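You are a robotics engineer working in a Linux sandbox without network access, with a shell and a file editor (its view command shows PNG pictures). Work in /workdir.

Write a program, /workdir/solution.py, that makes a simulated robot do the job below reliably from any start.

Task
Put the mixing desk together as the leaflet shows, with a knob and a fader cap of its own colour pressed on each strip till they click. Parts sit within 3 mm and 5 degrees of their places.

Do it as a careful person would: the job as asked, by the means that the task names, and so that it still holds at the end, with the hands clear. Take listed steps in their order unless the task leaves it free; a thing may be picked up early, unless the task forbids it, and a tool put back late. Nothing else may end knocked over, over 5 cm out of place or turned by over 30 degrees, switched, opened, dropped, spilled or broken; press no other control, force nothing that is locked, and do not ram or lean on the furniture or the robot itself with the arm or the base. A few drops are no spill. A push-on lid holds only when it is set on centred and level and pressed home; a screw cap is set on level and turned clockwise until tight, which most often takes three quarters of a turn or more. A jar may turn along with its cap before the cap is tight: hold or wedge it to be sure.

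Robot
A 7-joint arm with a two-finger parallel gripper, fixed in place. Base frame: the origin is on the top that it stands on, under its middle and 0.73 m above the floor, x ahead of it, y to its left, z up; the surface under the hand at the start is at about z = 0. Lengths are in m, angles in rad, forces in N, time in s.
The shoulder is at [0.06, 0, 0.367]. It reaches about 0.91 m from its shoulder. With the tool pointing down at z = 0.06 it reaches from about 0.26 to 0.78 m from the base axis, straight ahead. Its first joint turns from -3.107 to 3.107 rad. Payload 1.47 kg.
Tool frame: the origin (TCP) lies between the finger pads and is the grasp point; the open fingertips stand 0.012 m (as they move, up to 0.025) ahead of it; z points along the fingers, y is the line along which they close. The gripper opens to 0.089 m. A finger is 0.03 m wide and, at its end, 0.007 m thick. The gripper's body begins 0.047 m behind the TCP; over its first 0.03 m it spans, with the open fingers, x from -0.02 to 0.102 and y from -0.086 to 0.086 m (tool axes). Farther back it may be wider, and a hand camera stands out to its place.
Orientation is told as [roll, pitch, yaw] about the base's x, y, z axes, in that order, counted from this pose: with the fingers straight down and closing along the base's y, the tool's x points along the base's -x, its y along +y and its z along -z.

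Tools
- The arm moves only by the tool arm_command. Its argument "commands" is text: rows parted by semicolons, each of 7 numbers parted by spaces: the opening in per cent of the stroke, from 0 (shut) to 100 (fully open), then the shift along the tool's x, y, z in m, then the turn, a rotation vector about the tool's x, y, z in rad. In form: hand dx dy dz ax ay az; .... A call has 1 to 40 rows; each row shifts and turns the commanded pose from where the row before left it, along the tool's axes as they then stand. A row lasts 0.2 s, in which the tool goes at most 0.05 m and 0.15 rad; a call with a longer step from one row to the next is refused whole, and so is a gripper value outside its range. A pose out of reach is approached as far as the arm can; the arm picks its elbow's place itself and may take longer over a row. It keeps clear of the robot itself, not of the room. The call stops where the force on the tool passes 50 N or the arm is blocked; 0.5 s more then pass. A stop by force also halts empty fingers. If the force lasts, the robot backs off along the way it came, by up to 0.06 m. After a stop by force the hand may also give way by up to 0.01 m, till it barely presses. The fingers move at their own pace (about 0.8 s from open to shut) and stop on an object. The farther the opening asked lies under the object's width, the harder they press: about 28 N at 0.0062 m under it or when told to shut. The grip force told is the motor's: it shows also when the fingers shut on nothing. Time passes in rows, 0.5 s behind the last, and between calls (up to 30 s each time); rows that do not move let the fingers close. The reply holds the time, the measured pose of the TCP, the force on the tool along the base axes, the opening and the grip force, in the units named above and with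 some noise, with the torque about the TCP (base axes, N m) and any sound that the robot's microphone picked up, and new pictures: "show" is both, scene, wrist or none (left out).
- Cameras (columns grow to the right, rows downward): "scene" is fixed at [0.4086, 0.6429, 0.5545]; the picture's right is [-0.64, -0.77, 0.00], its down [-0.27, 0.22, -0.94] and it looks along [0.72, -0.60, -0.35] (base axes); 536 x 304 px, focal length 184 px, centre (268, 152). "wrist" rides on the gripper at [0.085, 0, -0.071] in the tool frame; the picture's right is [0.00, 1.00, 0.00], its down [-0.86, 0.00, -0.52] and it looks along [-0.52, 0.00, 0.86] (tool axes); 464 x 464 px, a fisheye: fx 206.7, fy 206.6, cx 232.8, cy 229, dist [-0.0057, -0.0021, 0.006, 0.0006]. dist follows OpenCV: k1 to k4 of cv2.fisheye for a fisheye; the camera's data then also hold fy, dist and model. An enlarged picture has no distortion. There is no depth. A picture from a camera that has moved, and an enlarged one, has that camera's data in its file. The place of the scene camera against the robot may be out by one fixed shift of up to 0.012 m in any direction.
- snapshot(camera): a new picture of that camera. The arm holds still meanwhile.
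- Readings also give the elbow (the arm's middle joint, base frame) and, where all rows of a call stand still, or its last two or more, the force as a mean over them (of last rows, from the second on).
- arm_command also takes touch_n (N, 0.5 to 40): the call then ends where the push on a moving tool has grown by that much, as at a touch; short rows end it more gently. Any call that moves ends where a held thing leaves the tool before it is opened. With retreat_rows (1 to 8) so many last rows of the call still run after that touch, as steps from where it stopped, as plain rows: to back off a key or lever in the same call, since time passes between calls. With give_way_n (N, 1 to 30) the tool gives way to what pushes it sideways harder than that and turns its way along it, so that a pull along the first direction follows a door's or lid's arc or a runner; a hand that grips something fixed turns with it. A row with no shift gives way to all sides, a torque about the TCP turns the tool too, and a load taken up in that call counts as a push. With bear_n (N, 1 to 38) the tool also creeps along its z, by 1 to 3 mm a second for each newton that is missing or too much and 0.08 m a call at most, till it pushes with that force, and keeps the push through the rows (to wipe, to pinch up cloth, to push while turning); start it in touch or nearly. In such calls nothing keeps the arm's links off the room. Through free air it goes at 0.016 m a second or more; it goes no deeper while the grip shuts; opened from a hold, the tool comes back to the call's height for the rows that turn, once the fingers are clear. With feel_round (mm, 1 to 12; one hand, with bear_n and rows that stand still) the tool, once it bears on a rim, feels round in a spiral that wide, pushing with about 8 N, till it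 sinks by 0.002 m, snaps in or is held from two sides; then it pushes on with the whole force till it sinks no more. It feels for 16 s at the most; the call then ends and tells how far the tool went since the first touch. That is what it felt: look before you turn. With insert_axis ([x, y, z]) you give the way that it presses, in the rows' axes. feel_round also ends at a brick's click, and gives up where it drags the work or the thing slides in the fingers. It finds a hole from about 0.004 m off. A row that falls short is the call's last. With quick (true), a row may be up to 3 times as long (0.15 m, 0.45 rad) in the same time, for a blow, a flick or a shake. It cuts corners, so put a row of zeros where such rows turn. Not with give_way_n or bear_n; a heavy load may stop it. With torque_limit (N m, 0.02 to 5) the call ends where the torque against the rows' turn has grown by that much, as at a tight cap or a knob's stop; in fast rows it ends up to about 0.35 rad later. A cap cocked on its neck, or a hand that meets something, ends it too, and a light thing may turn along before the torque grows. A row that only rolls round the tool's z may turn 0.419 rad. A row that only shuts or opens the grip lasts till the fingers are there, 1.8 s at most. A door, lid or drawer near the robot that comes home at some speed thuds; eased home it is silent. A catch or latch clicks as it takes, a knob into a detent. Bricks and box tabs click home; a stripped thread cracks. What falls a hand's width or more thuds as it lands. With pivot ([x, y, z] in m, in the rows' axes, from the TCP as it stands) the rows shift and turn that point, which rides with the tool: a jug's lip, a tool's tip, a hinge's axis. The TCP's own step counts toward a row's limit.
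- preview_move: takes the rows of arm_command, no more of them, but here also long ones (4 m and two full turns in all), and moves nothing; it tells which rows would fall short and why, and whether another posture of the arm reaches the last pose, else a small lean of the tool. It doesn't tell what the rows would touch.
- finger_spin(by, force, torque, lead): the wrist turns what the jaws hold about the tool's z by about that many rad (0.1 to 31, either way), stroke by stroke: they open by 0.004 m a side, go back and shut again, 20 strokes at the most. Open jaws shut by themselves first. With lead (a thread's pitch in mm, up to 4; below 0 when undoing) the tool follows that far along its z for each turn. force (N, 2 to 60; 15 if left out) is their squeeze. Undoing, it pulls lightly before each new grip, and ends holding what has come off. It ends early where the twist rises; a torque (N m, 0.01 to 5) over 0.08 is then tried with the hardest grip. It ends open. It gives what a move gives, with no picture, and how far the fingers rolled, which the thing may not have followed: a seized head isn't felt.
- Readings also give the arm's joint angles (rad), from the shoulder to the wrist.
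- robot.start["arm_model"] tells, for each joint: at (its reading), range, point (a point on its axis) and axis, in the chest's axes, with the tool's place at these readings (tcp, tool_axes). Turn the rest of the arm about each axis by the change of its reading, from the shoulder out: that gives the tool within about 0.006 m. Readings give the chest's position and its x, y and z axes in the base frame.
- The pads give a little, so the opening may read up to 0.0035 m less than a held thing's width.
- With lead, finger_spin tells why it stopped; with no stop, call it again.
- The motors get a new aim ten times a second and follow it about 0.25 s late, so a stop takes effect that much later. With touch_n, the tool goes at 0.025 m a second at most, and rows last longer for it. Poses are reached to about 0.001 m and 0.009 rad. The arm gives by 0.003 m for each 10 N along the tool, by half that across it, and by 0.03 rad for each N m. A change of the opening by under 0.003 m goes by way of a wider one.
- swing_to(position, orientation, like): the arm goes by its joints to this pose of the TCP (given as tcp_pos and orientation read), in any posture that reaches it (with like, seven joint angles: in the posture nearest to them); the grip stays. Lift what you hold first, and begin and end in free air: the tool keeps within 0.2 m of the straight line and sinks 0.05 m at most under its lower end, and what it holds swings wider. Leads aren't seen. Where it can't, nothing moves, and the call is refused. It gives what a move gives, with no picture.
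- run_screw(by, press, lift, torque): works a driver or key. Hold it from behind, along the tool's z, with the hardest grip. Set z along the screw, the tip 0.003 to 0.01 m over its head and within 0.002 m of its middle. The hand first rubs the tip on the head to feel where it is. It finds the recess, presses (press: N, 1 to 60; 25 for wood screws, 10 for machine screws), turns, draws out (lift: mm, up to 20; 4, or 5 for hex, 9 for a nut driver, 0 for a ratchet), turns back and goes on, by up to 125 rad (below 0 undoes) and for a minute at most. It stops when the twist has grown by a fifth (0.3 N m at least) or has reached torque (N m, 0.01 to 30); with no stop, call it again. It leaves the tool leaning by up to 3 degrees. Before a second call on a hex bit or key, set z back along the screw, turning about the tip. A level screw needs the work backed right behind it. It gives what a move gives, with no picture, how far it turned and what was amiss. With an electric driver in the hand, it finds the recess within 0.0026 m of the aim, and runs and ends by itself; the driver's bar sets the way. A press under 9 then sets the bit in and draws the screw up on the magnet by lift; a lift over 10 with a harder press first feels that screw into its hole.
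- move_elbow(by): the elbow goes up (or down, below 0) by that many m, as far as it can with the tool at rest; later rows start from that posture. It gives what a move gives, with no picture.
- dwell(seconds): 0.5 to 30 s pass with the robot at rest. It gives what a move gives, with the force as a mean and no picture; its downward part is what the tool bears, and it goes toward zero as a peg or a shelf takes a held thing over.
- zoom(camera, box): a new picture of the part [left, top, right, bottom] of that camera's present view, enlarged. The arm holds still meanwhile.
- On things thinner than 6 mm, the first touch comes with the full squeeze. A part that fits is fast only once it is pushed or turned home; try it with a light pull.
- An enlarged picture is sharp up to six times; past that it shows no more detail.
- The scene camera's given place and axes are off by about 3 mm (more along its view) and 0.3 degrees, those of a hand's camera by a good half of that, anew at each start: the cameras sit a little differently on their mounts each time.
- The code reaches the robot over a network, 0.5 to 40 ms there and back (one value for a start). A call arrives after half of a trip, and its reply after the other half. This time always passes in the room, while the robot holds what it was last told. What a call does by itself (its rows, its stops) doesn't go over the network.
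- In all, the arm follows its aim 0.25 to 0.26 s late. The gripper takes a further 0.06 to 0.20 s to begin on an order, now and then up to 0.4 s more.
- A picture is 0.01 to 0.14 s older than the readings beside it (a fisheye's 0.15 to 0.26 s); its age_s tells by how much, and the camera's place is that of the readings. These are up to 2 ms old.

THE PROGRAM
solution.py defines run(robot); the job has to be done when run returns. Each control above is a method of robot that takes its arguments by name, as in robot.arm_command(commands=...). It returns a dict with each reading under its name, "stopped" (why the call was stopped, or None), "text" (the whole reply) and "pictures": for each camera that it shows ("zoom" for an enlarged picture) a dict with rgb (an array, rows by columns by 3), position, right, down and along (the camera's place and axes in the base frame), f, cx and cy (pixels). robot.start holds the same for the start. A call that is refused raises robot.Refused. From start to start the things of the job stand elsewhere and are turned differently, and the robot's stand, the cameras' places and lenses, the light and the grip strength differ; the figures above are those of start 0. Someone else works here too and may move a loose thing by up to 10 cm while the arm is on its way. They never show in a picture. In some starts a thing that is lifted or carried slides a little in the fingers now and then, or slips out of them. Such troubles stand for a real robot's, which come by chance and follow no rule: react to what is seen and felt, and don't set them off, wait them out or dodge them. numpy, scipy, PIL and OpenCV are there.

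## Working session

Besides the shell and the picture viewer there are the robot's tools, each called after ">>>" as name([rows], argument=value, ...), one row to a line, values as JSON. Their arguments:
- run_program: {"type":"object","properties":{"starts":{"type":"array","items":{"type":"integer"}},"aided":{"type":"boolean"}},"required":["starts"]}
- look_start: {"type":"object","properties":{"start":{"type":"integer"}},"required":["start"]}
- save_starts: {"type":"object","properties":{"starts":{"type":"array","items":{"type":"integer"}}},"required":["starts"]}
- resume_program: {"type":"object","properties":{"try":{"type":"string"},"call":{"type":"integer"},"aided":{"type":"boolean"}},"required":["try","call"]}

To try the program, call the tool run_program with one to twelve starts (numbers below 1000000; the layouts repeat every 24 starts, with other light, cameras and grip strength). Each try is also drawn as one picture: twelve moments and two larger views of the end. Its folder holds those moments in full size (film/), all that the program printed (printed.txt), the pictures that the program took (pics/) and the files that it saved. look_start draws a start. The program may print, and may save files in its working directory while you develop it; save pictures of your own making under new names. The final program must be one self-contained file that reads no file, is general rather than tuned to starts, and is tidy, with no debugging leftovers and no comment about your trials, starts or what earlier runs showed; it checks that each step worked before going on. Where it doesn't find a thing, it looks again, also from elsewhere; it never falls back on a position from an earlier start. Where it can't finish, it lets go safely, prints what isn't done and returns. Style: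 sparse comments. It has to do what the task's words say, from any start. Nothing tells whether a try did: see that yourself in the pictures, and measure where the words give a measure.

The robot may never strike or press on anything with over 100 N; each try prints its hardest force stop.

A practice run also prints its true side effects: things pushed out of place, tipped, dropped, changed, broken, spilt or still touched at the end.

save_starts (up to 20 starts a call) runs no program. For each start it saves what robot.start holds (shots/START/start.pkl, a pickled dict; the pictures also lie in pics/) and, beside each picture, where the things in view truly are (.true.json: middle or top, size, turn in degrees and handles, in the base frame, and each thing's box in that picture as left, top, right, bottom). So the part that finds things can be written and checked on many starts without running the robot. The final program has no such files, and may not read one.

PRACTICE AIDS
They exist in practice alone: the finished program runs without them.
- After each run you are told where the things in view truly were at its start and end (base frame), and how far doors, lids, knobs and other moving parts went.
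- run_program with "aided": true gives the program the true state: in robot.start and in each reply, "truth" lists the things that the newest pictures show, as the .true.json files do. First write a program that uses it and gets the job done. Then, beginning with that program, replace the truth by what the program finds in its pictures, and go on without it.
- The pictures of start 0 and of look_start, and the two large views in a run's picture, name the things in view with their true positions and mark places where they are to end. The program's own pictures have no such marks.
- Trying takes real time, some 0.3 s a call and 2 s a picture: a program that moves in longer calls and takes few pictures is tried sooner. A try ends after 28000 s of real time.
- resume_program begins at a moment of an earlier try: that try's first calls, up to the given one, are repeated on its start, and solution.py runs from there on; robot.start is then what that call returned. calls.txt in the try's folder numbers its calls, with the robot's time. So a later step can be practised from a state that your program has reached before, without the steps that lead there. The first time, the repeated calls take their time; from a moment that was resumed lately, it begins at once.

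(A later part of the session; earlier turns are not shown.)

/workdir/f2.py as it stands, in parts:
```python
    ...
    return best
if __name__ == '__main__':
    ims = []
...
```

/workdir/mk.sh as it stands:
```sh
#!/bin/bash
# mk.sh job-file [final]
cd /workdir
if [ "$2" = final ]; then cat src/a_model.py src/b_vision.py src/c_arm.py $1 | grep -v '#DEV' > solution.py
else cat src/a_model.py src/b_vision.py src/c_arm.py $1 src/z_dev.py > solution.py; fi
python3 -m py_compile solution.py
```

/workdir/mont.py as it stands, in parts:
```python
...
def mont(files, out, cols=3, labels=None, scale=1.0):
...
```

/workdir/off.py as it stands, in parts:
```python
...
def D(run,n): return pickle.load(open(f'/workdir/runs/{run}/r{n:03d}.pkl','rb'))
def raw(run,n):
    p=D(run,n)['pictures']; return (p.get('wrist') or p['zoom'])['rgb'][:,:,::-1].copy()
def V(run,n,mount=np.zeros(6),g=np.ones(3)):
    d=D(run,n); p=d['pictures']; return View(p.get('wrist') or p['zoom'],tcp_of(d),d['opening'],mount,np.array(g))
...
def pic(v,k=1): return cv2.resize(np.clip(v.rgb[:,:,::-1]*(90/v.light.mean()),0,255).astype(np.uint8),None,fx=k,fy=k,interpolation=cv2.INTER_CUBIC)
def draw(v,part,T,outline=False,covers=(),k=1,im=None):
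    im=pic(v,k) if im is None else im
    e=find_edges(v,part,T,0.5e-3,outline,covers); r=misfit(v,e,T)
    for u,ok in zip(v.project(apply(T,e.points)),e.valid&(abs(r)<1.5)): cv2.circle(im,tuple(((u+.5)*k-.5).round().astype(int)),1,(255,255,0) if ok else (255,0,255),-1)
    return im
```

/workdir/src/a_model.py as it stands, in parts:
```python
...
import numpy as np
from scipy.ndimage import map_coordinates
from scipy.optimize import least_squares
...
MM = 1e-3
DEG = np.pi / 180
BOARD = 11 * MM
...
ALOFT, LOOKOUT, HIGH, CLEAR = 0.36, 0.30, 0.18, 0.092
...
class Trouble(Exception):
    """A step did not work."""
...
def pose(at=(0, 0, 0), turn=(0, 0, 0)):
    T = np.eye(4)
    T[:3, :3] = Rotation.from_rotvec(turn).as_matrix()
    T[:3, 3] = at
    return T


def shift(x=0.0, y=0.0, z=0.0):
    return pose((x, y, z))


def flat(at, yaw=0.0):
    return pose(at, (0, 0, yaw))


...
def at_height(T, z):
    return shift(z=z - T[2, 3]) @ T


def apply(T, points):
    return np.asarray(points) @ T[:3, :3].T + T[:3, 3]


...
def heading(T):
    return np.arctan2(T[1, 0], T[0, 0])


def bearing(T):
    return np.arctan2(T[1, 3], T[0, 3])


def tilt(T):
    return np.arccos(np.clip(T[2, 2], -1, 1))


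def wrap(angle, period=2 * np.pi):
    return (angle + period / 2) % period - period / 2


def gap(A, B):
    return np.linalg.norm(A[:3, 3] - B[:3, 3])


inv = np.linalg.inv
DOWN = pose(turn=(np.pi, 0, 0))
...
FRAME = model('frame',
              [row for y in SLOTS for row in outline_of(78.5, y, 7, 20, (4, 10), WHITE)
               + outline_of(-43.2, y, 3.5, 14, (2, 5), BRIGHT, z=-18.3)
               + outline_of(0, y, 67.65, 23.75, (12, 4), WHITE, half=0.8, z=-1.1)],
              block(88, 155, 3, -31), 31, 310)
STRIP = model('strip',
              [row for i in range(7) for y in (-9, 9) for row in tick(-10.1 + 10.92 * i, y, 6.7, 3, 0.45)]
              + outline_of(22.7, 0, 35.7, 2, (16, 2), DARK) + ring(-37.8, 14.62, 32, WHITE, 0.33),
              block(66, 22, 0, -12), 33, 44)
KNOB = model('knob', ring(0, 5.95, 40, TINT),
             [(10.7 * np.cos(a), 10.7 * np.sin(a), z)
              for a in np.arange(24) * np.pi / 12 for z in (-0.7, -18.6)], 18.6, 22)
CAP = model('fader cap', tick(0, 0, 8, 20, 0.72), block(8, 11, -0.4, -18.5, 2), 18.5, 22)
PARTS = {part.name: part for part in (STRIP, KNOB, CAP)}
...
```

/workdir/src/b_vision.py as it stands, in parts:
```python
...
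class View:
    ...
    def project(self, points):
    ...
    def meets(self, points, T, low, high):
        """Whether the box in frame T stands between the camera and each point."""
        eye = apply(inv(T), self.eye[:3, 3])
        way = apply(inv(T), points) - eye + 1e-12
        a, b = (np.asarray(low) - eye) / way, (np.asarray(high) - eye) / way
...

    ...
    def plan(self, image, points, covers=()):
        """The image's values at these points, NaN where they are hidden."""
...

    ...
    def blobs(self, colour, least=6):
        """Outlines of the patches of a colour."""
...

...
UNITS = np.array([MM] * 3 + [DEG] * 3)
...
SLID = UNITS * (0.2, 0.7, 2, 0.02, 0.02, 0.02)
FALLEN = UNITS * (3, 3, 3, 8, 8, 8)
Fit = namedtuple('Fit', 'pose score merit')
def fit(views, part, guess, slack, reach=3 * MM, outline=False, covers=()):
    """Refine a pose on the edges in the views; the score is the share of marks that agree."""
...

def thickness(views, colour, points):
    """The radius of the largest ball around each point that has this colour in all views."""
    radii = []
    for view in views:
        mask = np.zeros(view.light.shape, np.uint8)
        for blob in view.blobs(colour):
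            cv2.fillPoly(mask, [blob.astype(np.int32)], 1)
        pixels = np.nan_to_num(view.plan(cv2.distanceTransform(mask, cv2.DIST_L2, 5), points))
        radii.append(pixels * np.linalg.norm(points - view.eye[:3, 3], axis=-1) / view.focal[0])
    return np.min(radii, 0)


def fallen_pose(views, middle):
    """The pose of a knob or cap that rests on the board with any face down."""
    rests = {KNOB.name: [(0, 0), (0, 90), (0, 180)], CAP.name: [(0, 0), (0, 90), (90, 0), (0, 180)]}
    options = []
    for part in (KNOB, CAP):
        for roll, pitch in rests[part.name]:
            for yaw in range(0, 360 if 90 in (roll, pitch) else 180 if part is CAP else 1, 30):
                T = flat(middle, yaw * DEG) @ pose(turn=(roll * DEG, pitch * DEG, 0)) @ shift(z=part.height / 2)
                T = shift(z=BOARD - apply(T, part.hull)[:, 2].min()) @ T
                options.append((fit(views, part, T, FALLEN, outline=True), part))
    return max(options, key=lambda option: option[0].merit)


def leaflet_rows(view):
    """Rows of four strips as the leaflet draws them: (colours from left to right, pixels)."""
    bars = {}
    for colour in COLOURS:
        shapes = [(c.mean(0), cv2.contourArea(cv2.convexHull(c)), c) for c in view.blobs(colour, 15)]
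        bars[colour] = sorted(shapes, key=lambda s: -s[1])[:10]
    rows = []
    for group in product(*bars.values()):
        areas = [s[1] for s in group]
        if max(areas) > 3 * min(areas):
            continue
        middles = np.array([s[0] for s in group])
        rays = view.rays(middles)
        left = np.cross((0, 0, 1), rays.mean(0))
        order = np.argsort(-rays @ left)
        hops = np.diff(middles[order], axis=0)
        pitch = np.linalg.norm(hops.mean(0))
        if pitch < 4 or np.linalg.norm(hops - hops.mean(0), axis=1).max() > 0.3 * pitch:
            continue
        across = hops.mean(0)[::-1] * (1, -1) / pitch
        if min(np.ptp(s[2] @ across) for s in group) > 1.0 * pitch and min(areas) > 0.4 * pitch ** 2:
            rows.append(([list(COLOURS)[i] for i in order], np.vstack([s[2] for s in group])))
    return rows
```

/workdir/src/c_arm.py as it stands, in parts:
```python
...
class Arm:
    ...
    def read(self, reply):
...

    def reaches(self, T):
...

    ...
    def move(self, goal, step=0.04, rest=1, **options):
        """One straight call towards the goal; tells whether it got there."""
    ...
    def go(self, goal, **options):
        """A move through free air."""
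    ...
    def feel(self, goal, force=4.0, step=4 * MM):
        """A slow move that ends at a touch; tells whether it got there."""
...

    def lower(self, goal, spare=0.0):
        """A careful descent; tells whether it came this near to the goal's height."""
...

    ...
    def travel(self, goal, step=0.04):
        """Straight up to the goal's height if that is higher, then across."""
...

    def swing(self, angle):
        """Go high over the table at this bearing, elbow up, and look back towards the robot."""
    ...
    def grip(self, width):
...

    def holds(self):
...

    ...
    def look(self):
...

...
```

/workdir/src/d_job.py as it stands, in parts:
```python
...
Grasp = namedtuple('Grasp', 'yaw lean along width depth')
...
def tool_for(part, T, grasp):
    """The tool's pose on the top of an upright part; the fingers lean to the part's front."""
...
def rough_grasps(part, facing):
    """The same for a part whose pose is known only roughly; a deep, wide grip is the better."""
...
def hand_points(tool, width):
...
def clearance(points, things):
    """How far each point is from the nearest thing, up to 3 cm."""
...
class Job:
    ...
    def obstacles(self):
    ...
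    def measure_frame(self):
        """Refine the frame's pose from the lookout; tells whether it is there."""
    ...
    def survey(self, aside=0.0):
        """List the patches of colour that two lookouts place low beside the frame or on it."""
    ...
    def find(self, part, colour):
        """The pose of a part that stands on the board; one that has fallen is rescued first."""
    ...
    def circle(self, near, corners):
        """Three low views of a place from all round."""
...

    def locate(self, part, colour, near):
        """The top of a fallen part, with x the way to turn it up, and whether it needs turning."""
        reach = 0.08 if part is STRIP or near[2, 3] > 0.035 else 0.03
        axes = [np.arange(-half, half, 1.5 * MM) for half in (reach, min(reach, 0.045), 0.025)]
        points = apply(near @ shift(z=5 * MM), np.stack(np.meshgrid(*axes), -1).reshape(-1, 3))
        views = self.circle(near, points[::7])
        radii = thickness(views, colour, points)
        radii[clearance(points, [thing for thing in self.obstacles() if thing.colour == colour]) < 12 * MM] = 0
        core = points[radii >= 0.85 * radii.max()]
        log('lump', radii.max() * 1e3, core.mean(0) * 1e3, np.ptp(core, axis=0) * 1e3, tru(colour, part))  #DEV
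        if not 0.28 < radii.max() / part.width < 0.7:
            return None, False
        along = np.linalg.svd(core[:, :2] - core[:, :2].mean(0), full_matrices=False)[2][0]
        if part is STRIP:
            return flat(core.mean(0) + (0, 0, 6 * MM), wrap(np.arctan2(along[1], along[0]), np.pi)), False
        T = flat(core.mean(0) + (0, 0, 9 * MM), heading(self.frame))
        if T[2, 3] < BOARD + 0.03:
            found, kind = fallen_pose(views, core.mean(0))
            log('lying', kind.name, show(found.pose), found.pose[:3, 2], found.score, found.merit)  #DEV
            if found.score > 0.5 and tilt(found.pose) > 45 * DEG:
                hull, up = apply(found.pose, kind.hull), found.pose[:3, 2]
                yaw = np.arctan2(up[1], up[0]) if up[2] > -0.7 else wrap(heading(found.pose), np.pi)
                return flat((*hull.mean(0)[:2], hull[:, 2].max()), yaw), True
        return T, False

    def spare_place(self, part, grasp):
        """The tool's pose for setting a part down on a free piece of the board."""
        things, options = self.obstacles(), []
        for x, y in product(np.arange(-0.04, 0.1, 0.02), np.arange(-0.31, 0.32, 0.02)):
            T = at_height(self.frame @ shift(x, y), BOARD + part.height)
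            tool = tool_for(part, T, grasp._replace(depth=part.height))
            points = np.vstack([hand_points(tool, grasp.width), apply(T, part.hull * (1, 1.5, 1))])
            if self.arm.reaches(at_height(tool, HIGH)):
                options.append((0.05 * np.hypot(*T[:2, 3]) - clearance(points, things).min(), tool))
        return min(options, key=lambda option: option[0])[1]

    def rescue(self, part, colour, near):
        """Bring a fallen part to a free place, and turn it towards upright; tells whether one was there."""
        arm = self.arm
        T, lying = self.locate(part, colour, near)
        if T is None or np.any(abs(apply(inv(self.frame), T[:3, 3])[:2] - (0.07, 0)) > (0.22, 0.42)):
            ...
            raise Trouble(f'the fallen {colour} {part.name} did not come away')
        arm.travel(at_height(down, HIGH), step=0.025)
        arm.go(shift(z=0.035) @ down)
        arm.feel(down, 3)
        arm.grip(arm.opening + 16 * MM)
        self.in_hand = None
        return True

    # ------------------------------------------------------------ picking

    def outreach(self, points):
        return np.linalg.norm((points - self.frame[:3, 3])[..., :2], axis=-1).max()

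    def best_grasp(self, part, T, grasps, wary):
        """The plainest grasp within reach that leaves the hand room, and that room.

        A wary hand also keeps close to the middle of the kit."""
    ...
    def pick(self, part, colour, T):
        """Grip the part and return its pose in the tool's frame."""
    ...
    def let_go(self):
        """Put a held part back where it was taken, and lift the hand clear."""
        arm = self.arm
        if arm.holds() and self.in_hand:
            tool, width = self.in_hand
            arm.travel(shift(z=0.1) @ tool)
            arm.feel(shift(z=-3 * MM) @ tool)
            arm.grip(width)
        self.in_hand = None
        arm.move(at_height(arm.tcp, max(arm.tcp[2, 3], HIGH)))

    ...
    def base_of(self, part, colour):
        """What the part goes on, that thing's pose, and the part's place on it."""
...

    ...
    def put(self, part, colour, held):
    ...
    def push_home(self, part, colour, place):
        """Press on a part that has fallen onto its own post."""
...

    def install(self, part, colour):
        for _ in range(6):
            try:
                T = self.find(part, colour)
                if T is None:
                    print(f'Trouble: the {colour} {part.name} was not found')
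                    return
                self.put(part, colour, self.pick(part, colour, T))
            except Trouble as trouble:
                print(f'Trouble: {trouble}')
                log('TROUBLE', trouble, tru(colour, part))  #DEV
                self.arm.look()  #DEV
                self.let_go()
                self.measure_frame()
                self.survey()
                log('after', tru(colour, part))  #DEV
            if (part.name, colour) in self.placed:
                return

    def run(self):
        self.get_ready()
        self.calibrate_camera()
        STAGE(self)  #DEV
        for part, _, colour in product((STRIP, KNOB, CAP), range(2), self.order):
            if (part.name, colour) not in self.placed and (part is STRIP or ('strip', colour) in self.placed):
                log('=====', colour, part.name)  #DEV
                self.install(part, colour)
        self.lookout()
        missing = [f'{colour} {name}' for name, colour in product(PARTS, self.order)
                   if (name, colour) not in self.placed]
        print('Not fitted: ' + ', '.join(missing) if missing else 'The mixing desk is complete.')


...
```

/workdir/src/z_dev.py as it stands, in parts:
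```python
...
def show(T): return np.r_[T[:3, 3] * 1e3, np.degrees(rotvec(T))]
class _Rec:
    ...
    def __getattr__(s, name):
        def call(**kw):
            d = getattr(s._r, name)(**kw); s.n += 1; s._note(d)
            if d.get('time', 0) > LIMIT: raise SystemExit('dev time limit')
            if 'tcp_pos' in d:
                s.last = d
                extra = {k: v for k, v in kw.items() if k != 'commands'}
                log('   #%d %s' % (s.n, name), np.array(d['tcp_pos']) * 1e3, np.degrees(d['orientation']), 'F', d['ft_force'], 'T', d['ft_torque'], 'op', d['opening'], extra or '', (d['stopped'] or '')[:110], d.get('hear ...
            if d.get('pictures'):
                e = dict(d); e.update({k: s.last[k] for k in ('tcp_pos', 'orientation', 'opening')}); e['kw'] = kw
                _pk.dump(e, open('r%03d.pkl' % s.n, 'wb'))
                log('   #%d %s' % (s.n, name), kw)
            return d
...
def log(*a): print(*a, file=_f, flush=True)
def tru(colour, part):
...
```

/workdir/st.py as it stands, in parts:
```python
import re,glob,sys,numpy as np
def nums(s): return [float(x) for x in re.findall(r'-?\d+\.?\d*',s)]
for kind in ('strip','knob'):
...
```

View /workdir/runs/027_start0/film.png

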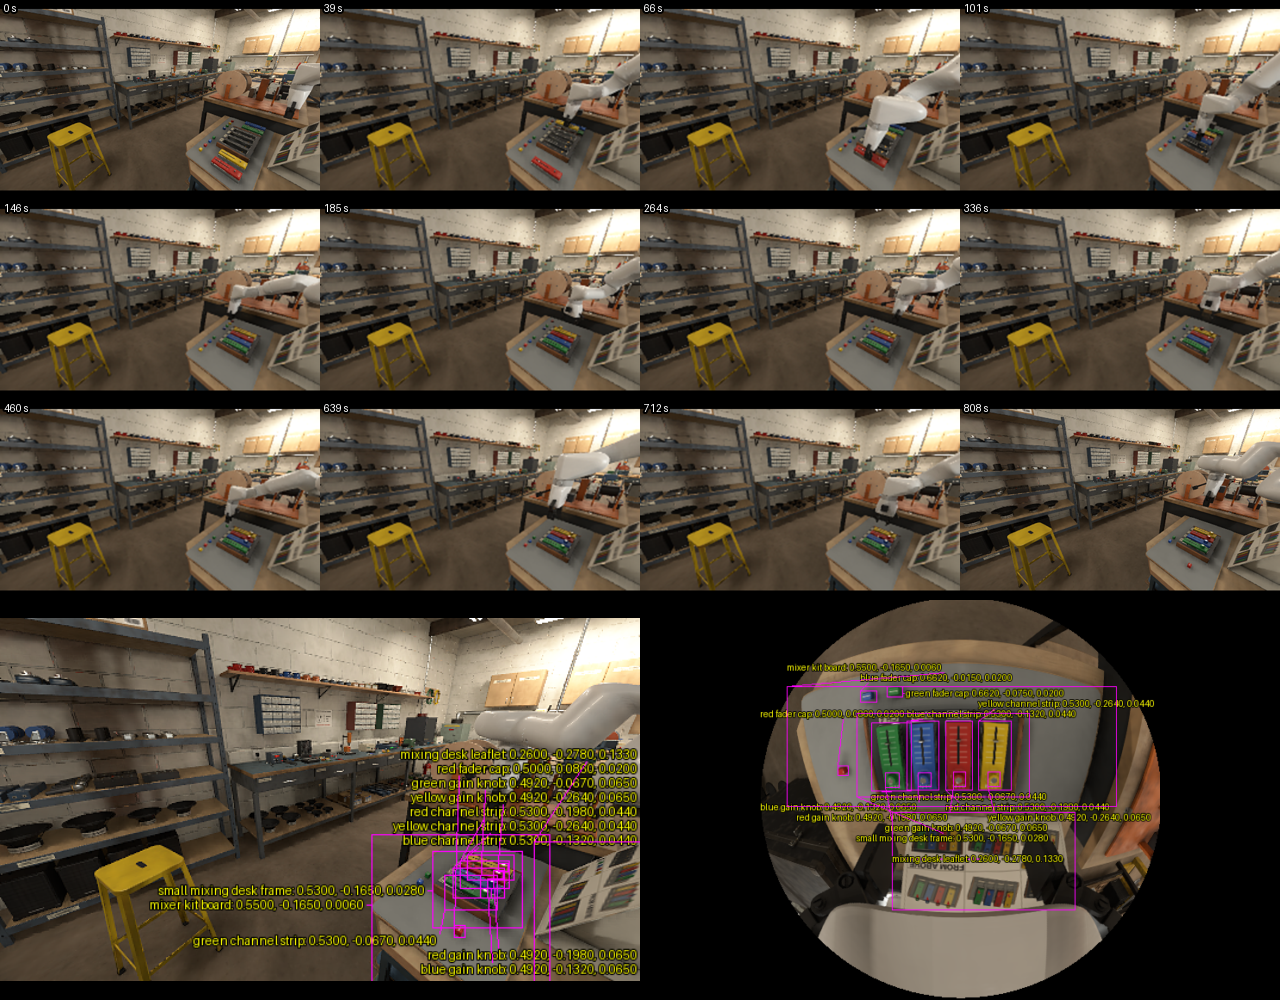

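```bash
cd /workdir && python3 -c "
from off import *
import glob
for run,lo in (('027_start1',205),('027_start0',515)):
  for f in sorted(glob.glob(f'runs/{run}/r*.pkl')):
    n=int(f[-7:-4])
    if n<lo: continue
    d=D(run,n)
    print(n,[k for k in d if 'joint' in k or k=='elbow'], np.array(d['tcp_pos']), np.degrees(d['orientation']), d.get('joint angles'))
" | cut -c1-200 | head -20; sed -n 240,265p runs/027_start1/calls.txt | cut -c1-300; python3 - <<'EOF'
import pickle
d=pickle.load(open('/workdir/runs/027_start1/r000.pkl','rb'))
print(d.keys()); 
for k,v in d['arm_model'].items(): print(k,v)
EOF
```

```text
213 [] [0.49 0.11 0.04] [-0.29  0.11 90.13] None
217 [] [ 0.55 -0.16  0.3 ] [  -0.4    -0.29 -179.91] None
218 [] [ 0.55 -0.16  0.3 ] [  -0.4    -0.29 -179.91] None
220 [] [ 0.55 -0.23  0.3 ] [   0.06    0.11 -179.91] None
222 [] [ 0.55 -0.1   0.3 ] [   0.17    0.11 -179.91] None
224 [] [0.49 0.11 0.18] [   0.17    0.11 -179.91] None
226 [] [0.66 0.05 0.18] [   0.06   -0.4  -179.91] None
229 [] [ 0.55 -0.22  0.3 ] [  -0.23    0.29 -180.02] None
231 [] [ 0.55 -0.1   0.3 ] [   0.17   -0.17 -179.91] None
233 [] [0.49 0.1  0.18] [   0.17   -0.17 -179.91] None
236 [] [0.66 0.05 0.18] [  0.17   0.11 179.97] None
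238 [] [0.46 0.03 0.11] [-0.11 -0.11 65.32] None
240 [] [0.56 0.1  0.1 ] [   0.     -0.23 -179.91] None
242 [] [0.46 0.11 0.11] [  0.    -0.17 -65.09] None
255 [] [0.49 0.09 0.04] [ -0.11  50.19 179.91] None
259 [] [ 0.55 -0.17  0.3 ] [  -0.11   -0.11 -179.91] None
260 [] [ 0.55 -0.17  0.3 ] [  -0.11   -0.11 -179.91] None
515 [] [0.49 0.09 0.05] [-0.11  0.17 90.53] None
519 [] [ 0.55 -0.16  0.3 ] [   0.      0.11 -179.79] None
520 [] [ 0.55 -0.16  0.3 ] [   0.      0.11 -179.79] None
240 339.1 s zoom
241 343.3 s arm_command
242 343.3 s zoom
243 344.3 s arm_command
244 348.4 s arm_command
245 359.6 s arm_command
246 365.1 s arm_command
247 366.9 s arm_command
248 368.0 s arm_command
249 370.3 s arm_command
250 371.9 s arm_command
251 375.3 s arm_command
252 376.6 s arm_command
253 379.2 s arm_command
254 380.3 s arm_command
255 380.3 s snapshot
256 381.9 s arm_command
257 383.5 s arm_command
258 386.1 s arm_command
259 386.1 s snapshot
260 386.5 s zoom
261 387.5 s arm_command
262 388.2 s arm_command
263 388.9 s arm_command
dict_keys(['stopped', 'text', 'time', 'tcp_pos', 'orientation', 'ft_force', 'ft_torque', 'opening', 'gripper_force', 'joint angles', 'elbow', 'chest position', 'chest axes', 'truth', 'pictures', 'arm_model'])
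at [1.64934, -0.62012, -1.139, 2.2246, -0.58678, 1.26414, -2.34939]
range [[-3.05433, 3.05433], [-2.02458, 2.05949], [-3.05433, 3.05433], [-0.05236, 3.15905], [-3.05433, 3.05433], [-1.65806, 3.10669], [-3.05433, 3.05433]]
point [[0.06, 0.0, 0.0], [0.06, 0.0, 0.0], [0.0734, -0.1697, 0.2385], [0.1195, -0.1482, 0.2513], [0.3931, 0.0679, 0.2094], [0.3931, 0.0679, 0.2094], [0.4465, 0.122, 0.1124]]
axis [[0.0, 0.0, 1.0], [-0.9969, -0.0785, 0.0], [0.0456, -0.5793, 0.8139], [-0.4753, 0.704, 0.5277], [0.6697, 0.6785, -0.3019], [-0.7117, 0.7025, -0.0001], [0.0, -0.0001, -1.0]]
slides [False, False, False, False, False, False, False]
tcp [0.4465, 0.122, -0.0374]
tool_axes [[-1.0, 0.0004, 0.0], [0.0004, 1.0, -0.0001], [0.0, -0.0001, -1.0]]
```

```bash
cd /workdir && cat > g1.py <<'EOF'
from off import *
import re
def cases(run):
    L=open(f'runs/{run}/log.txt').read().split('\n'); out=[]; zs=[]; placed=[]
    for l in L:
        if l.startswith('mount'):
            v=[float(x) for x in re.findall(r'-?\d+\.?\d*',l)]; mount=np.array(v[:6])*UNITS
        if l.startswith('====='): colour=l.split()[1]; part=PARTS[' '.join(l.split()[2:])]
        if l.startswith('placed'):
            v=[float(x) for x in re.findall(r'-?\d+\.?\d*',l)][:6]; placed.append((colour,part,pose(np.array(v[:3])*MM,np.array(v[3:])*DEG)))
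        m=re.match(r'   #(\d+) zoom',l)
        if m: zs.append(int(m.group(1)))
        if l.startswith('lump'):
            t=eval(l[l.index('(['):]); e=[float(x) for x in re.findall(r'-?\d+\.?\d*',l)][:4]
            out.append(dict(run=run,ns=zs[-3:],mount=mount,colour=colour,part=part,truth=np.array(t[0]),tilt=t[2],est=np.array(e[1:])*MM,r=e[0],known=[(p,T) for c,p,T in placed if c==colour],placed=list(placed)))
    return out
def views_of(c):
    im=raw(c['run'],c['ns'][1])
    return [V(c['run'],n,c['mount']) for n in c['ns']]
if __name__=='__main__':
    ims=[]
    for c in cases('027_start0')+cases('027_start1'):
        if c['truth'][2]<0 and len(ims)>12: continue
        for v in views_of(c):
            im=pic(v); 
            cv2.polylines(im,[b.astype(np.int32) for b in v.blobs(c['colour'])],True,(255,0,255),1)
            cv2.circle(im,tuple(v.project(c['truth']).astype(int)),4,(255,255,0),-1)
            ims.append(im)
    mont(ims,'v/a.png',6,scale=0.62)
EOF
python3 g1.py
```

```text
(no output)
```

View /workdir/v/a.png

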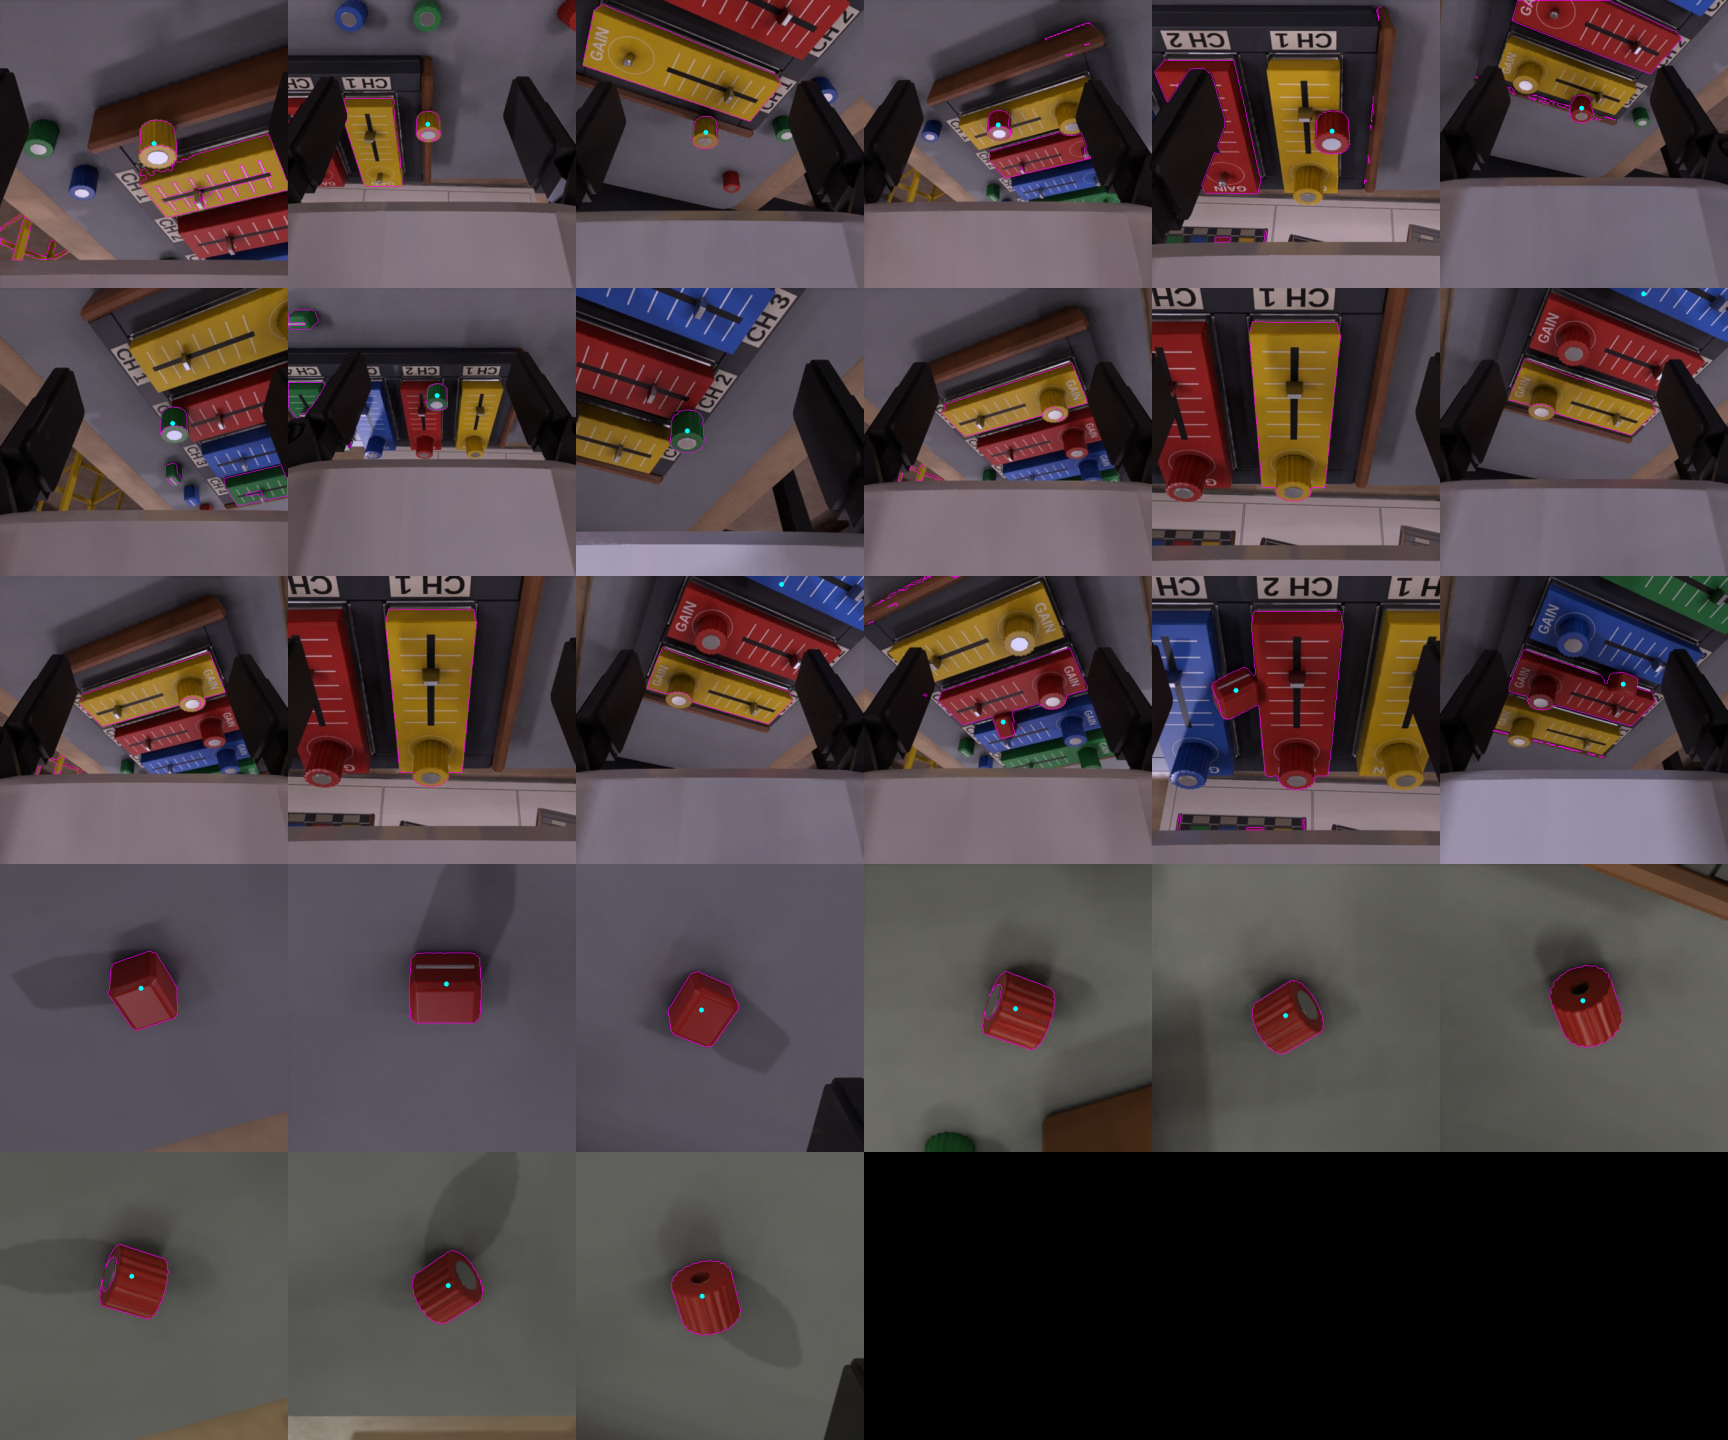

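```bash
cd /workdir && python3 - <<'EOF'
def sub(path, old, new, n=1):
    s=open(path).read()
    assert s.count(old)==n, (path, old, s.count(old))
    open(path,'w').write(s.replace(old,new))
B='src/b_vision.py'; A='src/a_model.py'
s=open(B).read()
a=s.index("def thickness("); b=s.index("def fallen_pose(")
s=s[:a]+'''def lump(views, colour, grid, things):
    """The middle points of the bulk of a colour in the views that the known things don't account for."""
    votes, empty = 0.0, False
    for view in views:
        mask = np.zeros_like(view.light)
        for blob in view.blobs(colour):
            cv2.fillPoly(mask, [blob.astype(np.int32)], 1)
        share = view.plan(mask, grid, [(thing, thing.pose) for thing in things])
        empty |= share < 0.5
        for thing in things:
            if thing.colour == colour:
                share[view.meets(2 * grid - view.eye[:3, 3], thing.pose, thing.low - MM, thing.high + MM)] = 0
        votes += np.nan_to_num(share) / len(views)
    bulk = uniform_filter(np.where(empty, -0.3, votes), 7, mode='constant')
    globals()['BULK'] = bulk.max()  #DEV
    return grid[bulk > max(0.85 * bulk.max(), 0.1)]


'''+s[b:]
open(B,'w').write(s)
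sub(A,"import map_coordinates","import map_coordinates, uniform_filter")
EOF
cat > g2.py <<'EOF'
from g1 import *
Thing = namedtuple('Thing', 'colour part pose low high')
import sys, off
for c in sum([cases(r) for r in sys.argv[1:]],[]):
    vs=views_of(c)
    # white balance on the grey finger body is not available; use the board median of the front view
    im=vs[1].picture['rgb'].reshape(-1,3).astype(float); sat=np.ptp(im,axis=1)/(im.max(1)+1); grey=np.median(im[(sat<0.3)&(im.max(1)>50)],0)
    vs=[V(c['run'],n,c['mount'],grey.mean()/grey) for n in c['ns']]
    fr=[l for l in open(f"runs/{c['run']}/log.txt") if l.startswith('frame')][-1]
    v=[float(x) for x in re.findall(r'-?\d+\.?\d*',fr)]; frame=flat(np.array(v[:3])*MM,v[5]*DEG)
    things=[Thing(k,p,T,p.low,p.high) for k,p,T in c['placed']]+[Thing(None,FRAME,frame,FRAME.low,FRAME.high)]
    near=pose(c['est'])
    axes=[np.arange(-h,h,2*MM) for h in (0.08,0.045,0.028)]
    grid=apply(near,np.stack(np.meshgrid(*axes),-1))
    t=time.time(); core=lump(vs,c['colour'],grid,things)
    print(c['colour'],c['part'].name,c['tilt'],round(off.BULK,2),len(core),(core.mean(0)-c['truth'])*1e3 if len(core) else None,np.ptp(core,axis=0)*1e3 if len(core) else None,round(time.time()-t,1))
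    if len(core) and core.mean(0)[2]<0.032 and c['part'] is not STRIP:
        t=time.time(); f,k=fallen_pose(vs,core.mean(0)); print('    ',k.name,f.pose[:3,2],round(f.score,2),f.merit,round(time.time()-t,1))
EOF
python3 g2.py 027_start0 027_start1
```

```text
yellow knob 0 0.74 15 [-1.82 -3.66 -2.91] [4. 2. 6.] 0.8
red knob 0 0.7 17 [-0.93 -3.84 -1.34] [4. 2. 4.] 0.9
green knob 0 0.9 27 [-1.5  -2.62 -2.19] [6. 4. 6.] 0.9
yellow fader cap 90 0.01 0 None None 1.1
yellow fader cap 90 0.0 0 None None 1.0
yellow fader cap 90 0.0 0 None None 1.1
red fader cap 90 0.65 59 [-0.74  0.29  1.63] [ 6.  8. 10.] 1.1
red fader cap 90 1.0 112 [-0.77  0.42  0.51] [ 8. 10. 12.] 1.4
     fader cap [ 1.   -0.01  0.04] 0.94 170.0 5.7
red knob 90 0.98 57 [-1.28  1.48  0.93] [ 6.  8. 10.] 1.1
     fader cap [-0.76 -0.63 -0.16] 0.51 51.0 4.6
red knob 90 0.98 64 [-0.83  2.32  1.34] [ 6.  8. 10.] 1.0
     knob [ 0.68 -0.74  0.02] 0.61 116.0 5.4
```

```bash
cd /workdir && cat > g3.py <<'EOF'
from g1 import *
ims=[]
for c in cases('027_start1'):
    vs=views_of(c)
    T=flat(c['truth'],-48*DEG)@pose(turn=(0,90*DEG,0))@shift(z=0.0093)
    f=fit(vs,KNOB,T,FALLEN,outline=True,reach=4*MM); print(f.score,f.merit,show(f.pose))
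    for v in vs:
        g=fit([v],KNOB,f.pose,FALLEN,outline=True); print('   ',g.score,g.merit,show(inv(f.pose)@g.pose))
        im=draw(v,KNOB,g.pose,True,k=2); u=(v.project(c['truth'])*2).astype(int)
        im=im[u[1]-200:u[1]+200,u[0]-200:u[0]+200].copy()
        for p in v.project(apply(g.pose,KNOB.hull))*2-u+200: cv2.circle(im,tuple(p.astype(int)),1,(0,255,0),-1)
        ims.append(im)
mont(ims,'v/a.png',3)
EOF
python3 g3.py
```

```text
0.39568345323741005 26.0 [ 603.46 -391.83   23.12   38.29   82.72  -39.06]
    0.9090909090909091 57.0 [ 0.19 -0.35 -0.99 -1.01  1.86 -0.  ]
    0.8773584905660378 86.5 [ 2.67 -2.02 -1.45 -0.3  -0.33 -0.  ]
    0.8939393939393939 55.5 [ 0.82  0.62  1.94 -0.31 -1.63 -0.  ]
0.6079136690647482 114.5 [496.03  93.71  23.41  36.68  82.95 -37.62]
    0.8301886792452831 79.0 [ 4.49  3.85 -2.49  0.58 -0.83 -0.  ]
    0.8773584905660378 86.5 [ 2.62 -2.03 -1.64 -0.81 -0.02 -0.  ]
    0.9242424242424242 58.5 [-0.01  0.34  0.25 -0.14 -2.1  -0.  ]
```

View /workdir/v/a.png

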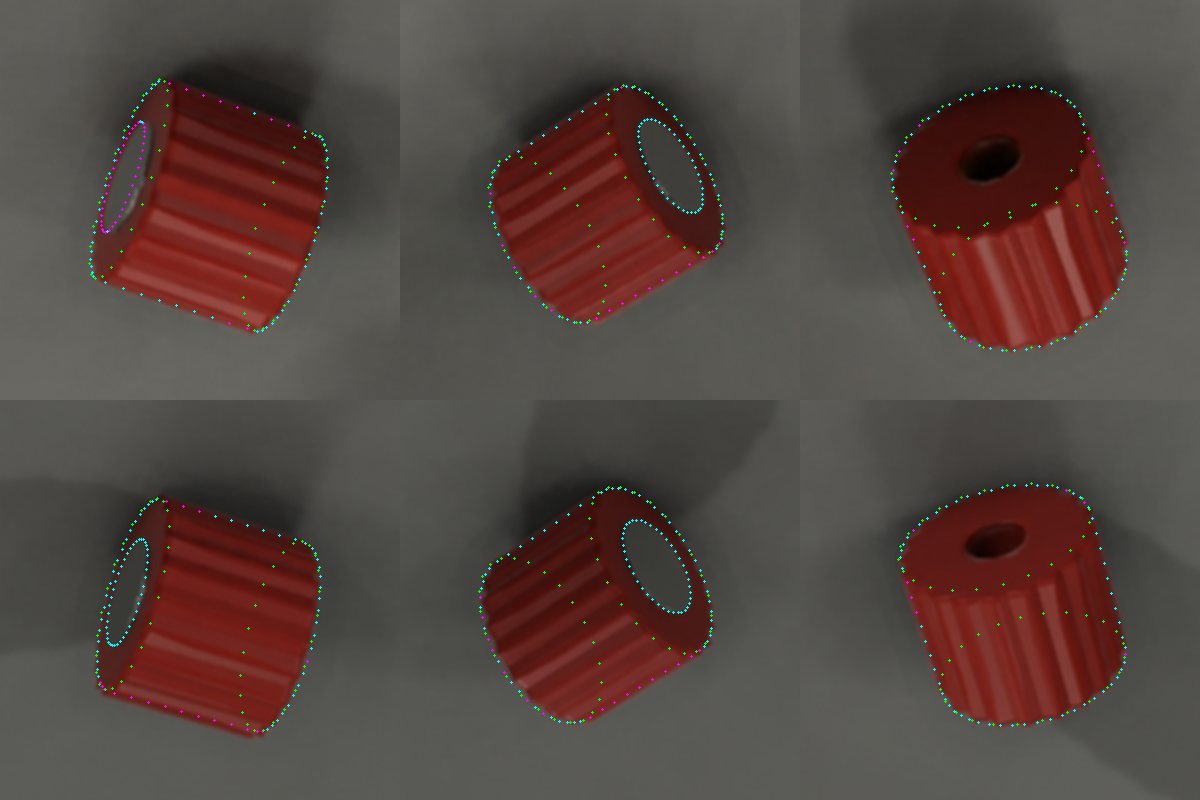

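```bash
cd /workdir && python3 - <<'EOF'
def sub(path, old, new, n=1):
    s=open(path).read()
    assert s.count(old)==n, (path, old, s.count(old))
    open(path,'w').write(s.replace(old,new))
B='src/b_vision.py'; D='src/d_job.py'
s=open(B).read()
a=s.index("def fallen_pose("); b=s.index("def leaflet_rows(")
s=s[:a]+'''def fallen_pose(views, part, middle):
    """The pose of a knob or cap that rests on the board with any face down."""
    rests = [(0, 0), (0, 180), (0, 90)] + [(90, 0)] * (part is CAP)
    options = []
    for roll, pitch in rests:
        for yaw in range(0, 360 if 90 in (roll, pitch) else 180 if part is CAP else 1, 15):
            T = flat(middle, yaw * DEG) @ pose(turn=(roll * DEG, pitch * DEG, 0)) @ shift(z=part.height / 2)
            T = shift(z=BOARD - apply(T, part.hull)[:, 2].min()) @ T
            fits = [fit([view], part, T, FALLEN, outline=True)[1:] for view in views]
            options.append(Fit(T, *np.mean(fits, 0)))
    globals()['OPTIONS'] = options  #DEV
    return max(options, key=lambda option: option.merit)


'''+s[b:]
open(B,'w').write(s)
sub(B,"FALLEN = UNITS * (3, 3, 3, 8, 8, 8)","FALLEN = UNITS * (2, 2, 2, 1, 1, 1)")

s=open(D).read()
a=s.index("    def locate(self"); b=s.index("    # ------------------------------------------------------------ picking")
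s=s[:a]+'''    def locate(self, part, colour, near):
        """The top of a fallen part and whether it lies tipped on the board; x then points to its print."""
        reach = 0.08 if part is STRIP or near[2, 3] > 0.035 else 0.03
        axes = [np.arange(-half, half, 2 * MM) for half in (reach, min(reach, 0.045), 0.028)]
        grid = apply(near @ shift(z=5 * MM), np.stack(np.meshgrid(*axes), -1))
        views = self.circle(near, grid[::4, ::4, ::4].reshape(-1, 3))
        core = lump(views, colour, grid, self.obstacles())
        log('lump', round(BULK, 2), *([core.mean(0) * 1e3, np.ptp(core, axis=0) * 1e3] if len(core) else [near[:3, 3] * 1e3]), tru(colour, part))  #DEV
        if not len(core) or (part is not STRIP and np.ptp(core, axis=0).max() > 0.03):
            return None, False
        middle = core.mean(0)
        if part is STRIP:
            x, y = np.linalg.eigh(np.cov(core[:, :2].T))[1][:, 1]
            return flat(middle + (0, 0, 6 * MM), wrap(np.arctan2(y, x), np.pi)), False
        if middle[2] < BOARD + 0.02:
            found = fallen_pose(views, part, middle)
            log('lying', show(found.pose), found.pose[:3, 2], found.score, found.merit)  #DEV
            if found.score > 0.6 and tilt(found.pose) > 45 * DEG:
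                x, y, z = found.pose[:3, 2]
                yaw = np.arctan2(y, x) if z > -0.7 else wrap(heading(found.pose), np.pi)
                return flat((*middle[:2], apply(found.pose, part.hull)[:, 2].max()), yaw), True
        return flat(middle + (0, 0, 10 * MM), heading(self.frame)), False

    def spare_place(self, part, grasp, flip):
        """The tool's pose for setting a part down on a free piece of the board."""
        things, options = self.obstacles(), []
        for x, y in product(np.arange(-0.04, 0.1, 0.02), np.arange(-0.31, 0.32, 0.02)):
            T = at_height(self.frame @ shift(x, y), BOARD + part.height)
            release = grasp._replace(yaw=90 * np.sign(y), lean=50) if flip else grasp
            tool = tool_for(part, T, release._replace(depth=part.height))
            points = np.vstack([hand_points(tool, grasp.width), apply(T, part.hull * (1, 1.5, 1))])
            if self.arm.reaches(at_height(tool, HIGH)):
                options.append((0.05 * np.hypot(*T[:2, 3]) - clearance(points, things).min(), tool))
        return min(options, key=lambda option: option[0])[1]

    def rescue(self, part, colour, near):
        """Bring a fallen part to a free place, turning it towards upright; tells whether one was there."""
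        arm = self.arm
        T, tipped = self.locate(part, colour, near)
        if T is None or np.any(abs(apply(inv(self.frame), T[:3, 3])[:2] - (0.07, 0)) > (0.22, 0.42)):
            return False
        _, at, offset = self.base_of(part, colour)
        if part is not STRIP and np.hypot(*(T - at @ offset)[:2, 3]) < 4 * MM:
            self.push_home(part, colour, at @ offset)
            return True
        grasp = Grasp(0, -20, 5, 0.04, T[2, 3] - BOARD - 4 * MM)
        tool = tool_for(part, T, grasp)
        flip = tipped and abs(heading(T)) < 110 * DEG and arm.reaches(at_height(tool, HIGH)) \\
            and clearance(hand_points(tool, grasp.width), self.obstacles()).min() > 3 * MM
        if not flip:
            grasp, _ = self.best_grasp(part, T, rough_grasps(part, heading(T)), False)
        tool, down = tool_for(part, T, grasp), self.spare_place(part, grasp, flip)
        log('rescue', show(T), grasp, flip, show(down))  #DEV
        arm.width = grasp.width
        arm.travel(at_height(tool, HIGH))
        if not (arm.lower(shift(z=20 * MM) @ tool) and arm.lower(shift(z=-2 * MM) @ tool, spare=12 * MM)):
            raise Trouble(f'the hand met something on its way to the fallen {colour} {part.name}')
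        if arm.stopped:
            arm.move(shift(z=1.5 * MM) @ arm.tcp)
        arm.grip(0)
        self.in_hand = (arm.tcp, grasp.width)
        if not (abs(arm.opening - part.width) < 10 * MM and arm.feel(shift(z=0.03) @ arm.tcp, 6)):
            raise Trouble(f'the fallen {colour} {part.name} did not come away')
        arm.travel(flat((*(tool + down)[:2, 3] / 2, HIGH), heading(self.frame)) @ DOWN, step=0.025)
        arm.go(at_height(down, HIGH), step=0.025)
        arm.go(shift(z=0.035) @ down)
        arm.feel(down, 3)
        arm.grip(arm.opening + 16 * MM)
        self.in_hand = None
        return True

'''+s[b:]
a=s.index("    def install(self"); b=s.index("    def run(self)")
s=s[:a]+'''    def install(self, part, colour):
        for attempt in range(6):
            try:
                if attempt:
                    self.arm.swing(bearing(self.frame))
                    self.measure_frame()
                    self.survey()
                T = self.find(part, colour)
                if T is None:
                    print(f'Trouble: the {colour} {part.name} was not found')
                    return
                self.put(part, colour, self.pick(part, colour, T))
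            except (Trouble, self.robot.Refused) as trouble:
                print(f'Trouble: {trouble}')
                log('TROUBLE', trouble, tru(colour, part))  #DEV
                self.arm.look()  #DEV
                self.let_go()
            if (part.name, colour) in self.placed:
                return

'''+s[b:]
open(D,'w').write(s)
sub(D,'''        if arm.holds() and self.in_hand:
            tool, width = self.in_hand
            arm.travel(shift(z=0.1) @ tool)
            arm.feel(shift(z=-3 * MM) @ tool)
''','''        if arm.holds() and self.in_hand:
            tool, width = self.in_hand
            if gap(arm.tcp, tool) > 0.02:
                arm.move(at_height(arm.tcp, max(arm.tcp[2, 3], tool[2, 3] + 0.1)))
                arm.move(shift(z=0.1) @ tool)
            arm.feel(shift(z=-3 * MM) @ tool)
''')
sub('src/z_dev.py',"'op', d['opening'], extra","'op', d['opening'], 'J', np.array(d.get('joint angles', 0)), extra")
EOF
sed -i 's/f,k=fallen_pose(vs,core.mean(0)); print(.    .,k.name,/f=fallen_pose(vs,c["part"],core.mean(0)); print([(o.pose[:3,2].round(1).tolist(),round(o.merit)) for o in sorted(off.OPTIONS,key=lambda o:-o.merit)[:6]]); print("    ",/' g2.py; python3 g2.py 027_start0 027_start1; sed -n '/    def swing/,/return self.look/p' src/c_arm.py
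```

```text
yellow knob 0 0.74 15 [-1.82 -3.66 -2.91] [4. 2. 6.] 1.1
red knob 0 0.7 17 [-0.93 -3.84 -1.34] [4. 2. 4.] 1.0
green knob 0 0.9 27 [-1.5  -2.62 -2.19] [6. 4. 6.] 1.2
yellow fader cap 90 0.01 0 None None 1.3
yellow fader cap 90 0.0 0 None None 1.4
yellow fader cap 90 0.0 0 None None 1.4
red fader cap 90 0.65 59 [-0.74  0.29  1.63] [ 6.  8. 10.] 1.4
red fader cap 90 1.0 112 [-0.77  0.42  0.51] [ 8. 10. 12.] 1.4
[([1.0, 0.0, 0.0], 63), ([-1.0, 0.0, 0.0], 49), ([0.0, 0.0, -1.0], 34), ([0.0, 0.0, 1.0], 25), ([0.0, -1.0, 0.0], 16), ([1.0, -0.3, 0.0], 13)]
     [1. 0. 0.] 1.0 62.666666666666664 8.0
red knob 90 0.98 57 [-1.28  1.48  0.93] [ 6.  8. 10.] 1.0
[([0.7, -0.7, 0.0], 65), ([0.5, -0.9, 0.0], 47), ([-0.7, 0.7, 0.0], 46), ([-0.5, 0.9, 0.0], 24), ([-0.7, -0.7, 0.0], 3), ([-0.9, 0.5, 0.0], -6)]
     [ 0.71 -0.71  0.  ] 0.87 64.83333333333333 3.8
red knob 90 0.98 64 [-0.83  2.32  1.34] [ 6.  8. 10.] 0.9
[([0.7, -0.7, 0.0], 74), ([-0.7, 0.7, 0.0], 53), ([0.5, -0.9, 0.0], 23), ([-0.5, 0.9, 0.0], 11), ([0.0, 0.0, -1.0], 4), ([0.9, -0.5, 0.0], 2)]
     [ 0.71 -0.71  0.  ] 0.87 74.16666666666667 2.9
    def swing(self, angle):
        """Go high over the table at this bearing, elbow up, and look back towards the robot."""
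        if self.tcp[2, 3] < ALOFT - 0.01:
            self.go(at_height(self.tcp, ALOFT))
        self.read(self.robot.swing_to(
            position=[0.55 * np.cos(angle), 0.55 * np.sin(angle), ALOFT],
            orientation=[0, 0, np.pi], like=[angle, 0.1, 0, 1.85, 0, 1.2, angle]))
        return self.look()
```

```bash
cd /workdir && sed -i 's/FALLEN = UNITS \* (2, 2, 2, 1, 1, 1)/FALLEN = UNITS * (2, 2, 2, 3, 3, 3)/' src/b_vision.py && sed -i 's/            self.go(at_height(self.tcp, ALOFT))/            self.move(at_height(self.tcp, ALOFT))/' src/c_arm.py && python3 g2.py 027_start1 | cut -c1-200 && sed -i "s/DROP = .*/DROP = ('strip', 'knob', 'fader cap')/" src/x6.py && cat src/d_job.py src/x6.py > src/tmp.py && ./mk.sh src/tmp.py
```

```text
red knob 90 0.98 57 [-1.28  1.48  0.93] [ 6.  8. 10.] 0.9
[([0.5, -0.9, 0.0], 73), ([0.7, -0.7, 0.0], 66), ([-0.5, 0.9, 0.0], 53), ([-0.7, 0.7, 0.0], 52), ([-0.9, 0.5, 0.0], 24), ([0.9, -0.5, 0.0], 16)]
     [ 0.5  -0.87  0.  ] 0.86 72.66666666666667 3.3
red knob 90 0.98 64 [-0.83  2.32  1.34] [ 6.  8. 10.] 0.8
[([0.7, -0.7, 0.0], 77), ([0.5, -0.9, 0.0], 71), ([-0.7, 0.7, 0.0], 59), ([-0.5, 0.9, 0.0], 56), ([-0.9, 0.5, 0.0], 32), ([0.9, -0.5, 0.0], 31)]
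     [ 0.71 -0.71  0.  ] 0.9 77.16666666666667 2.8
```

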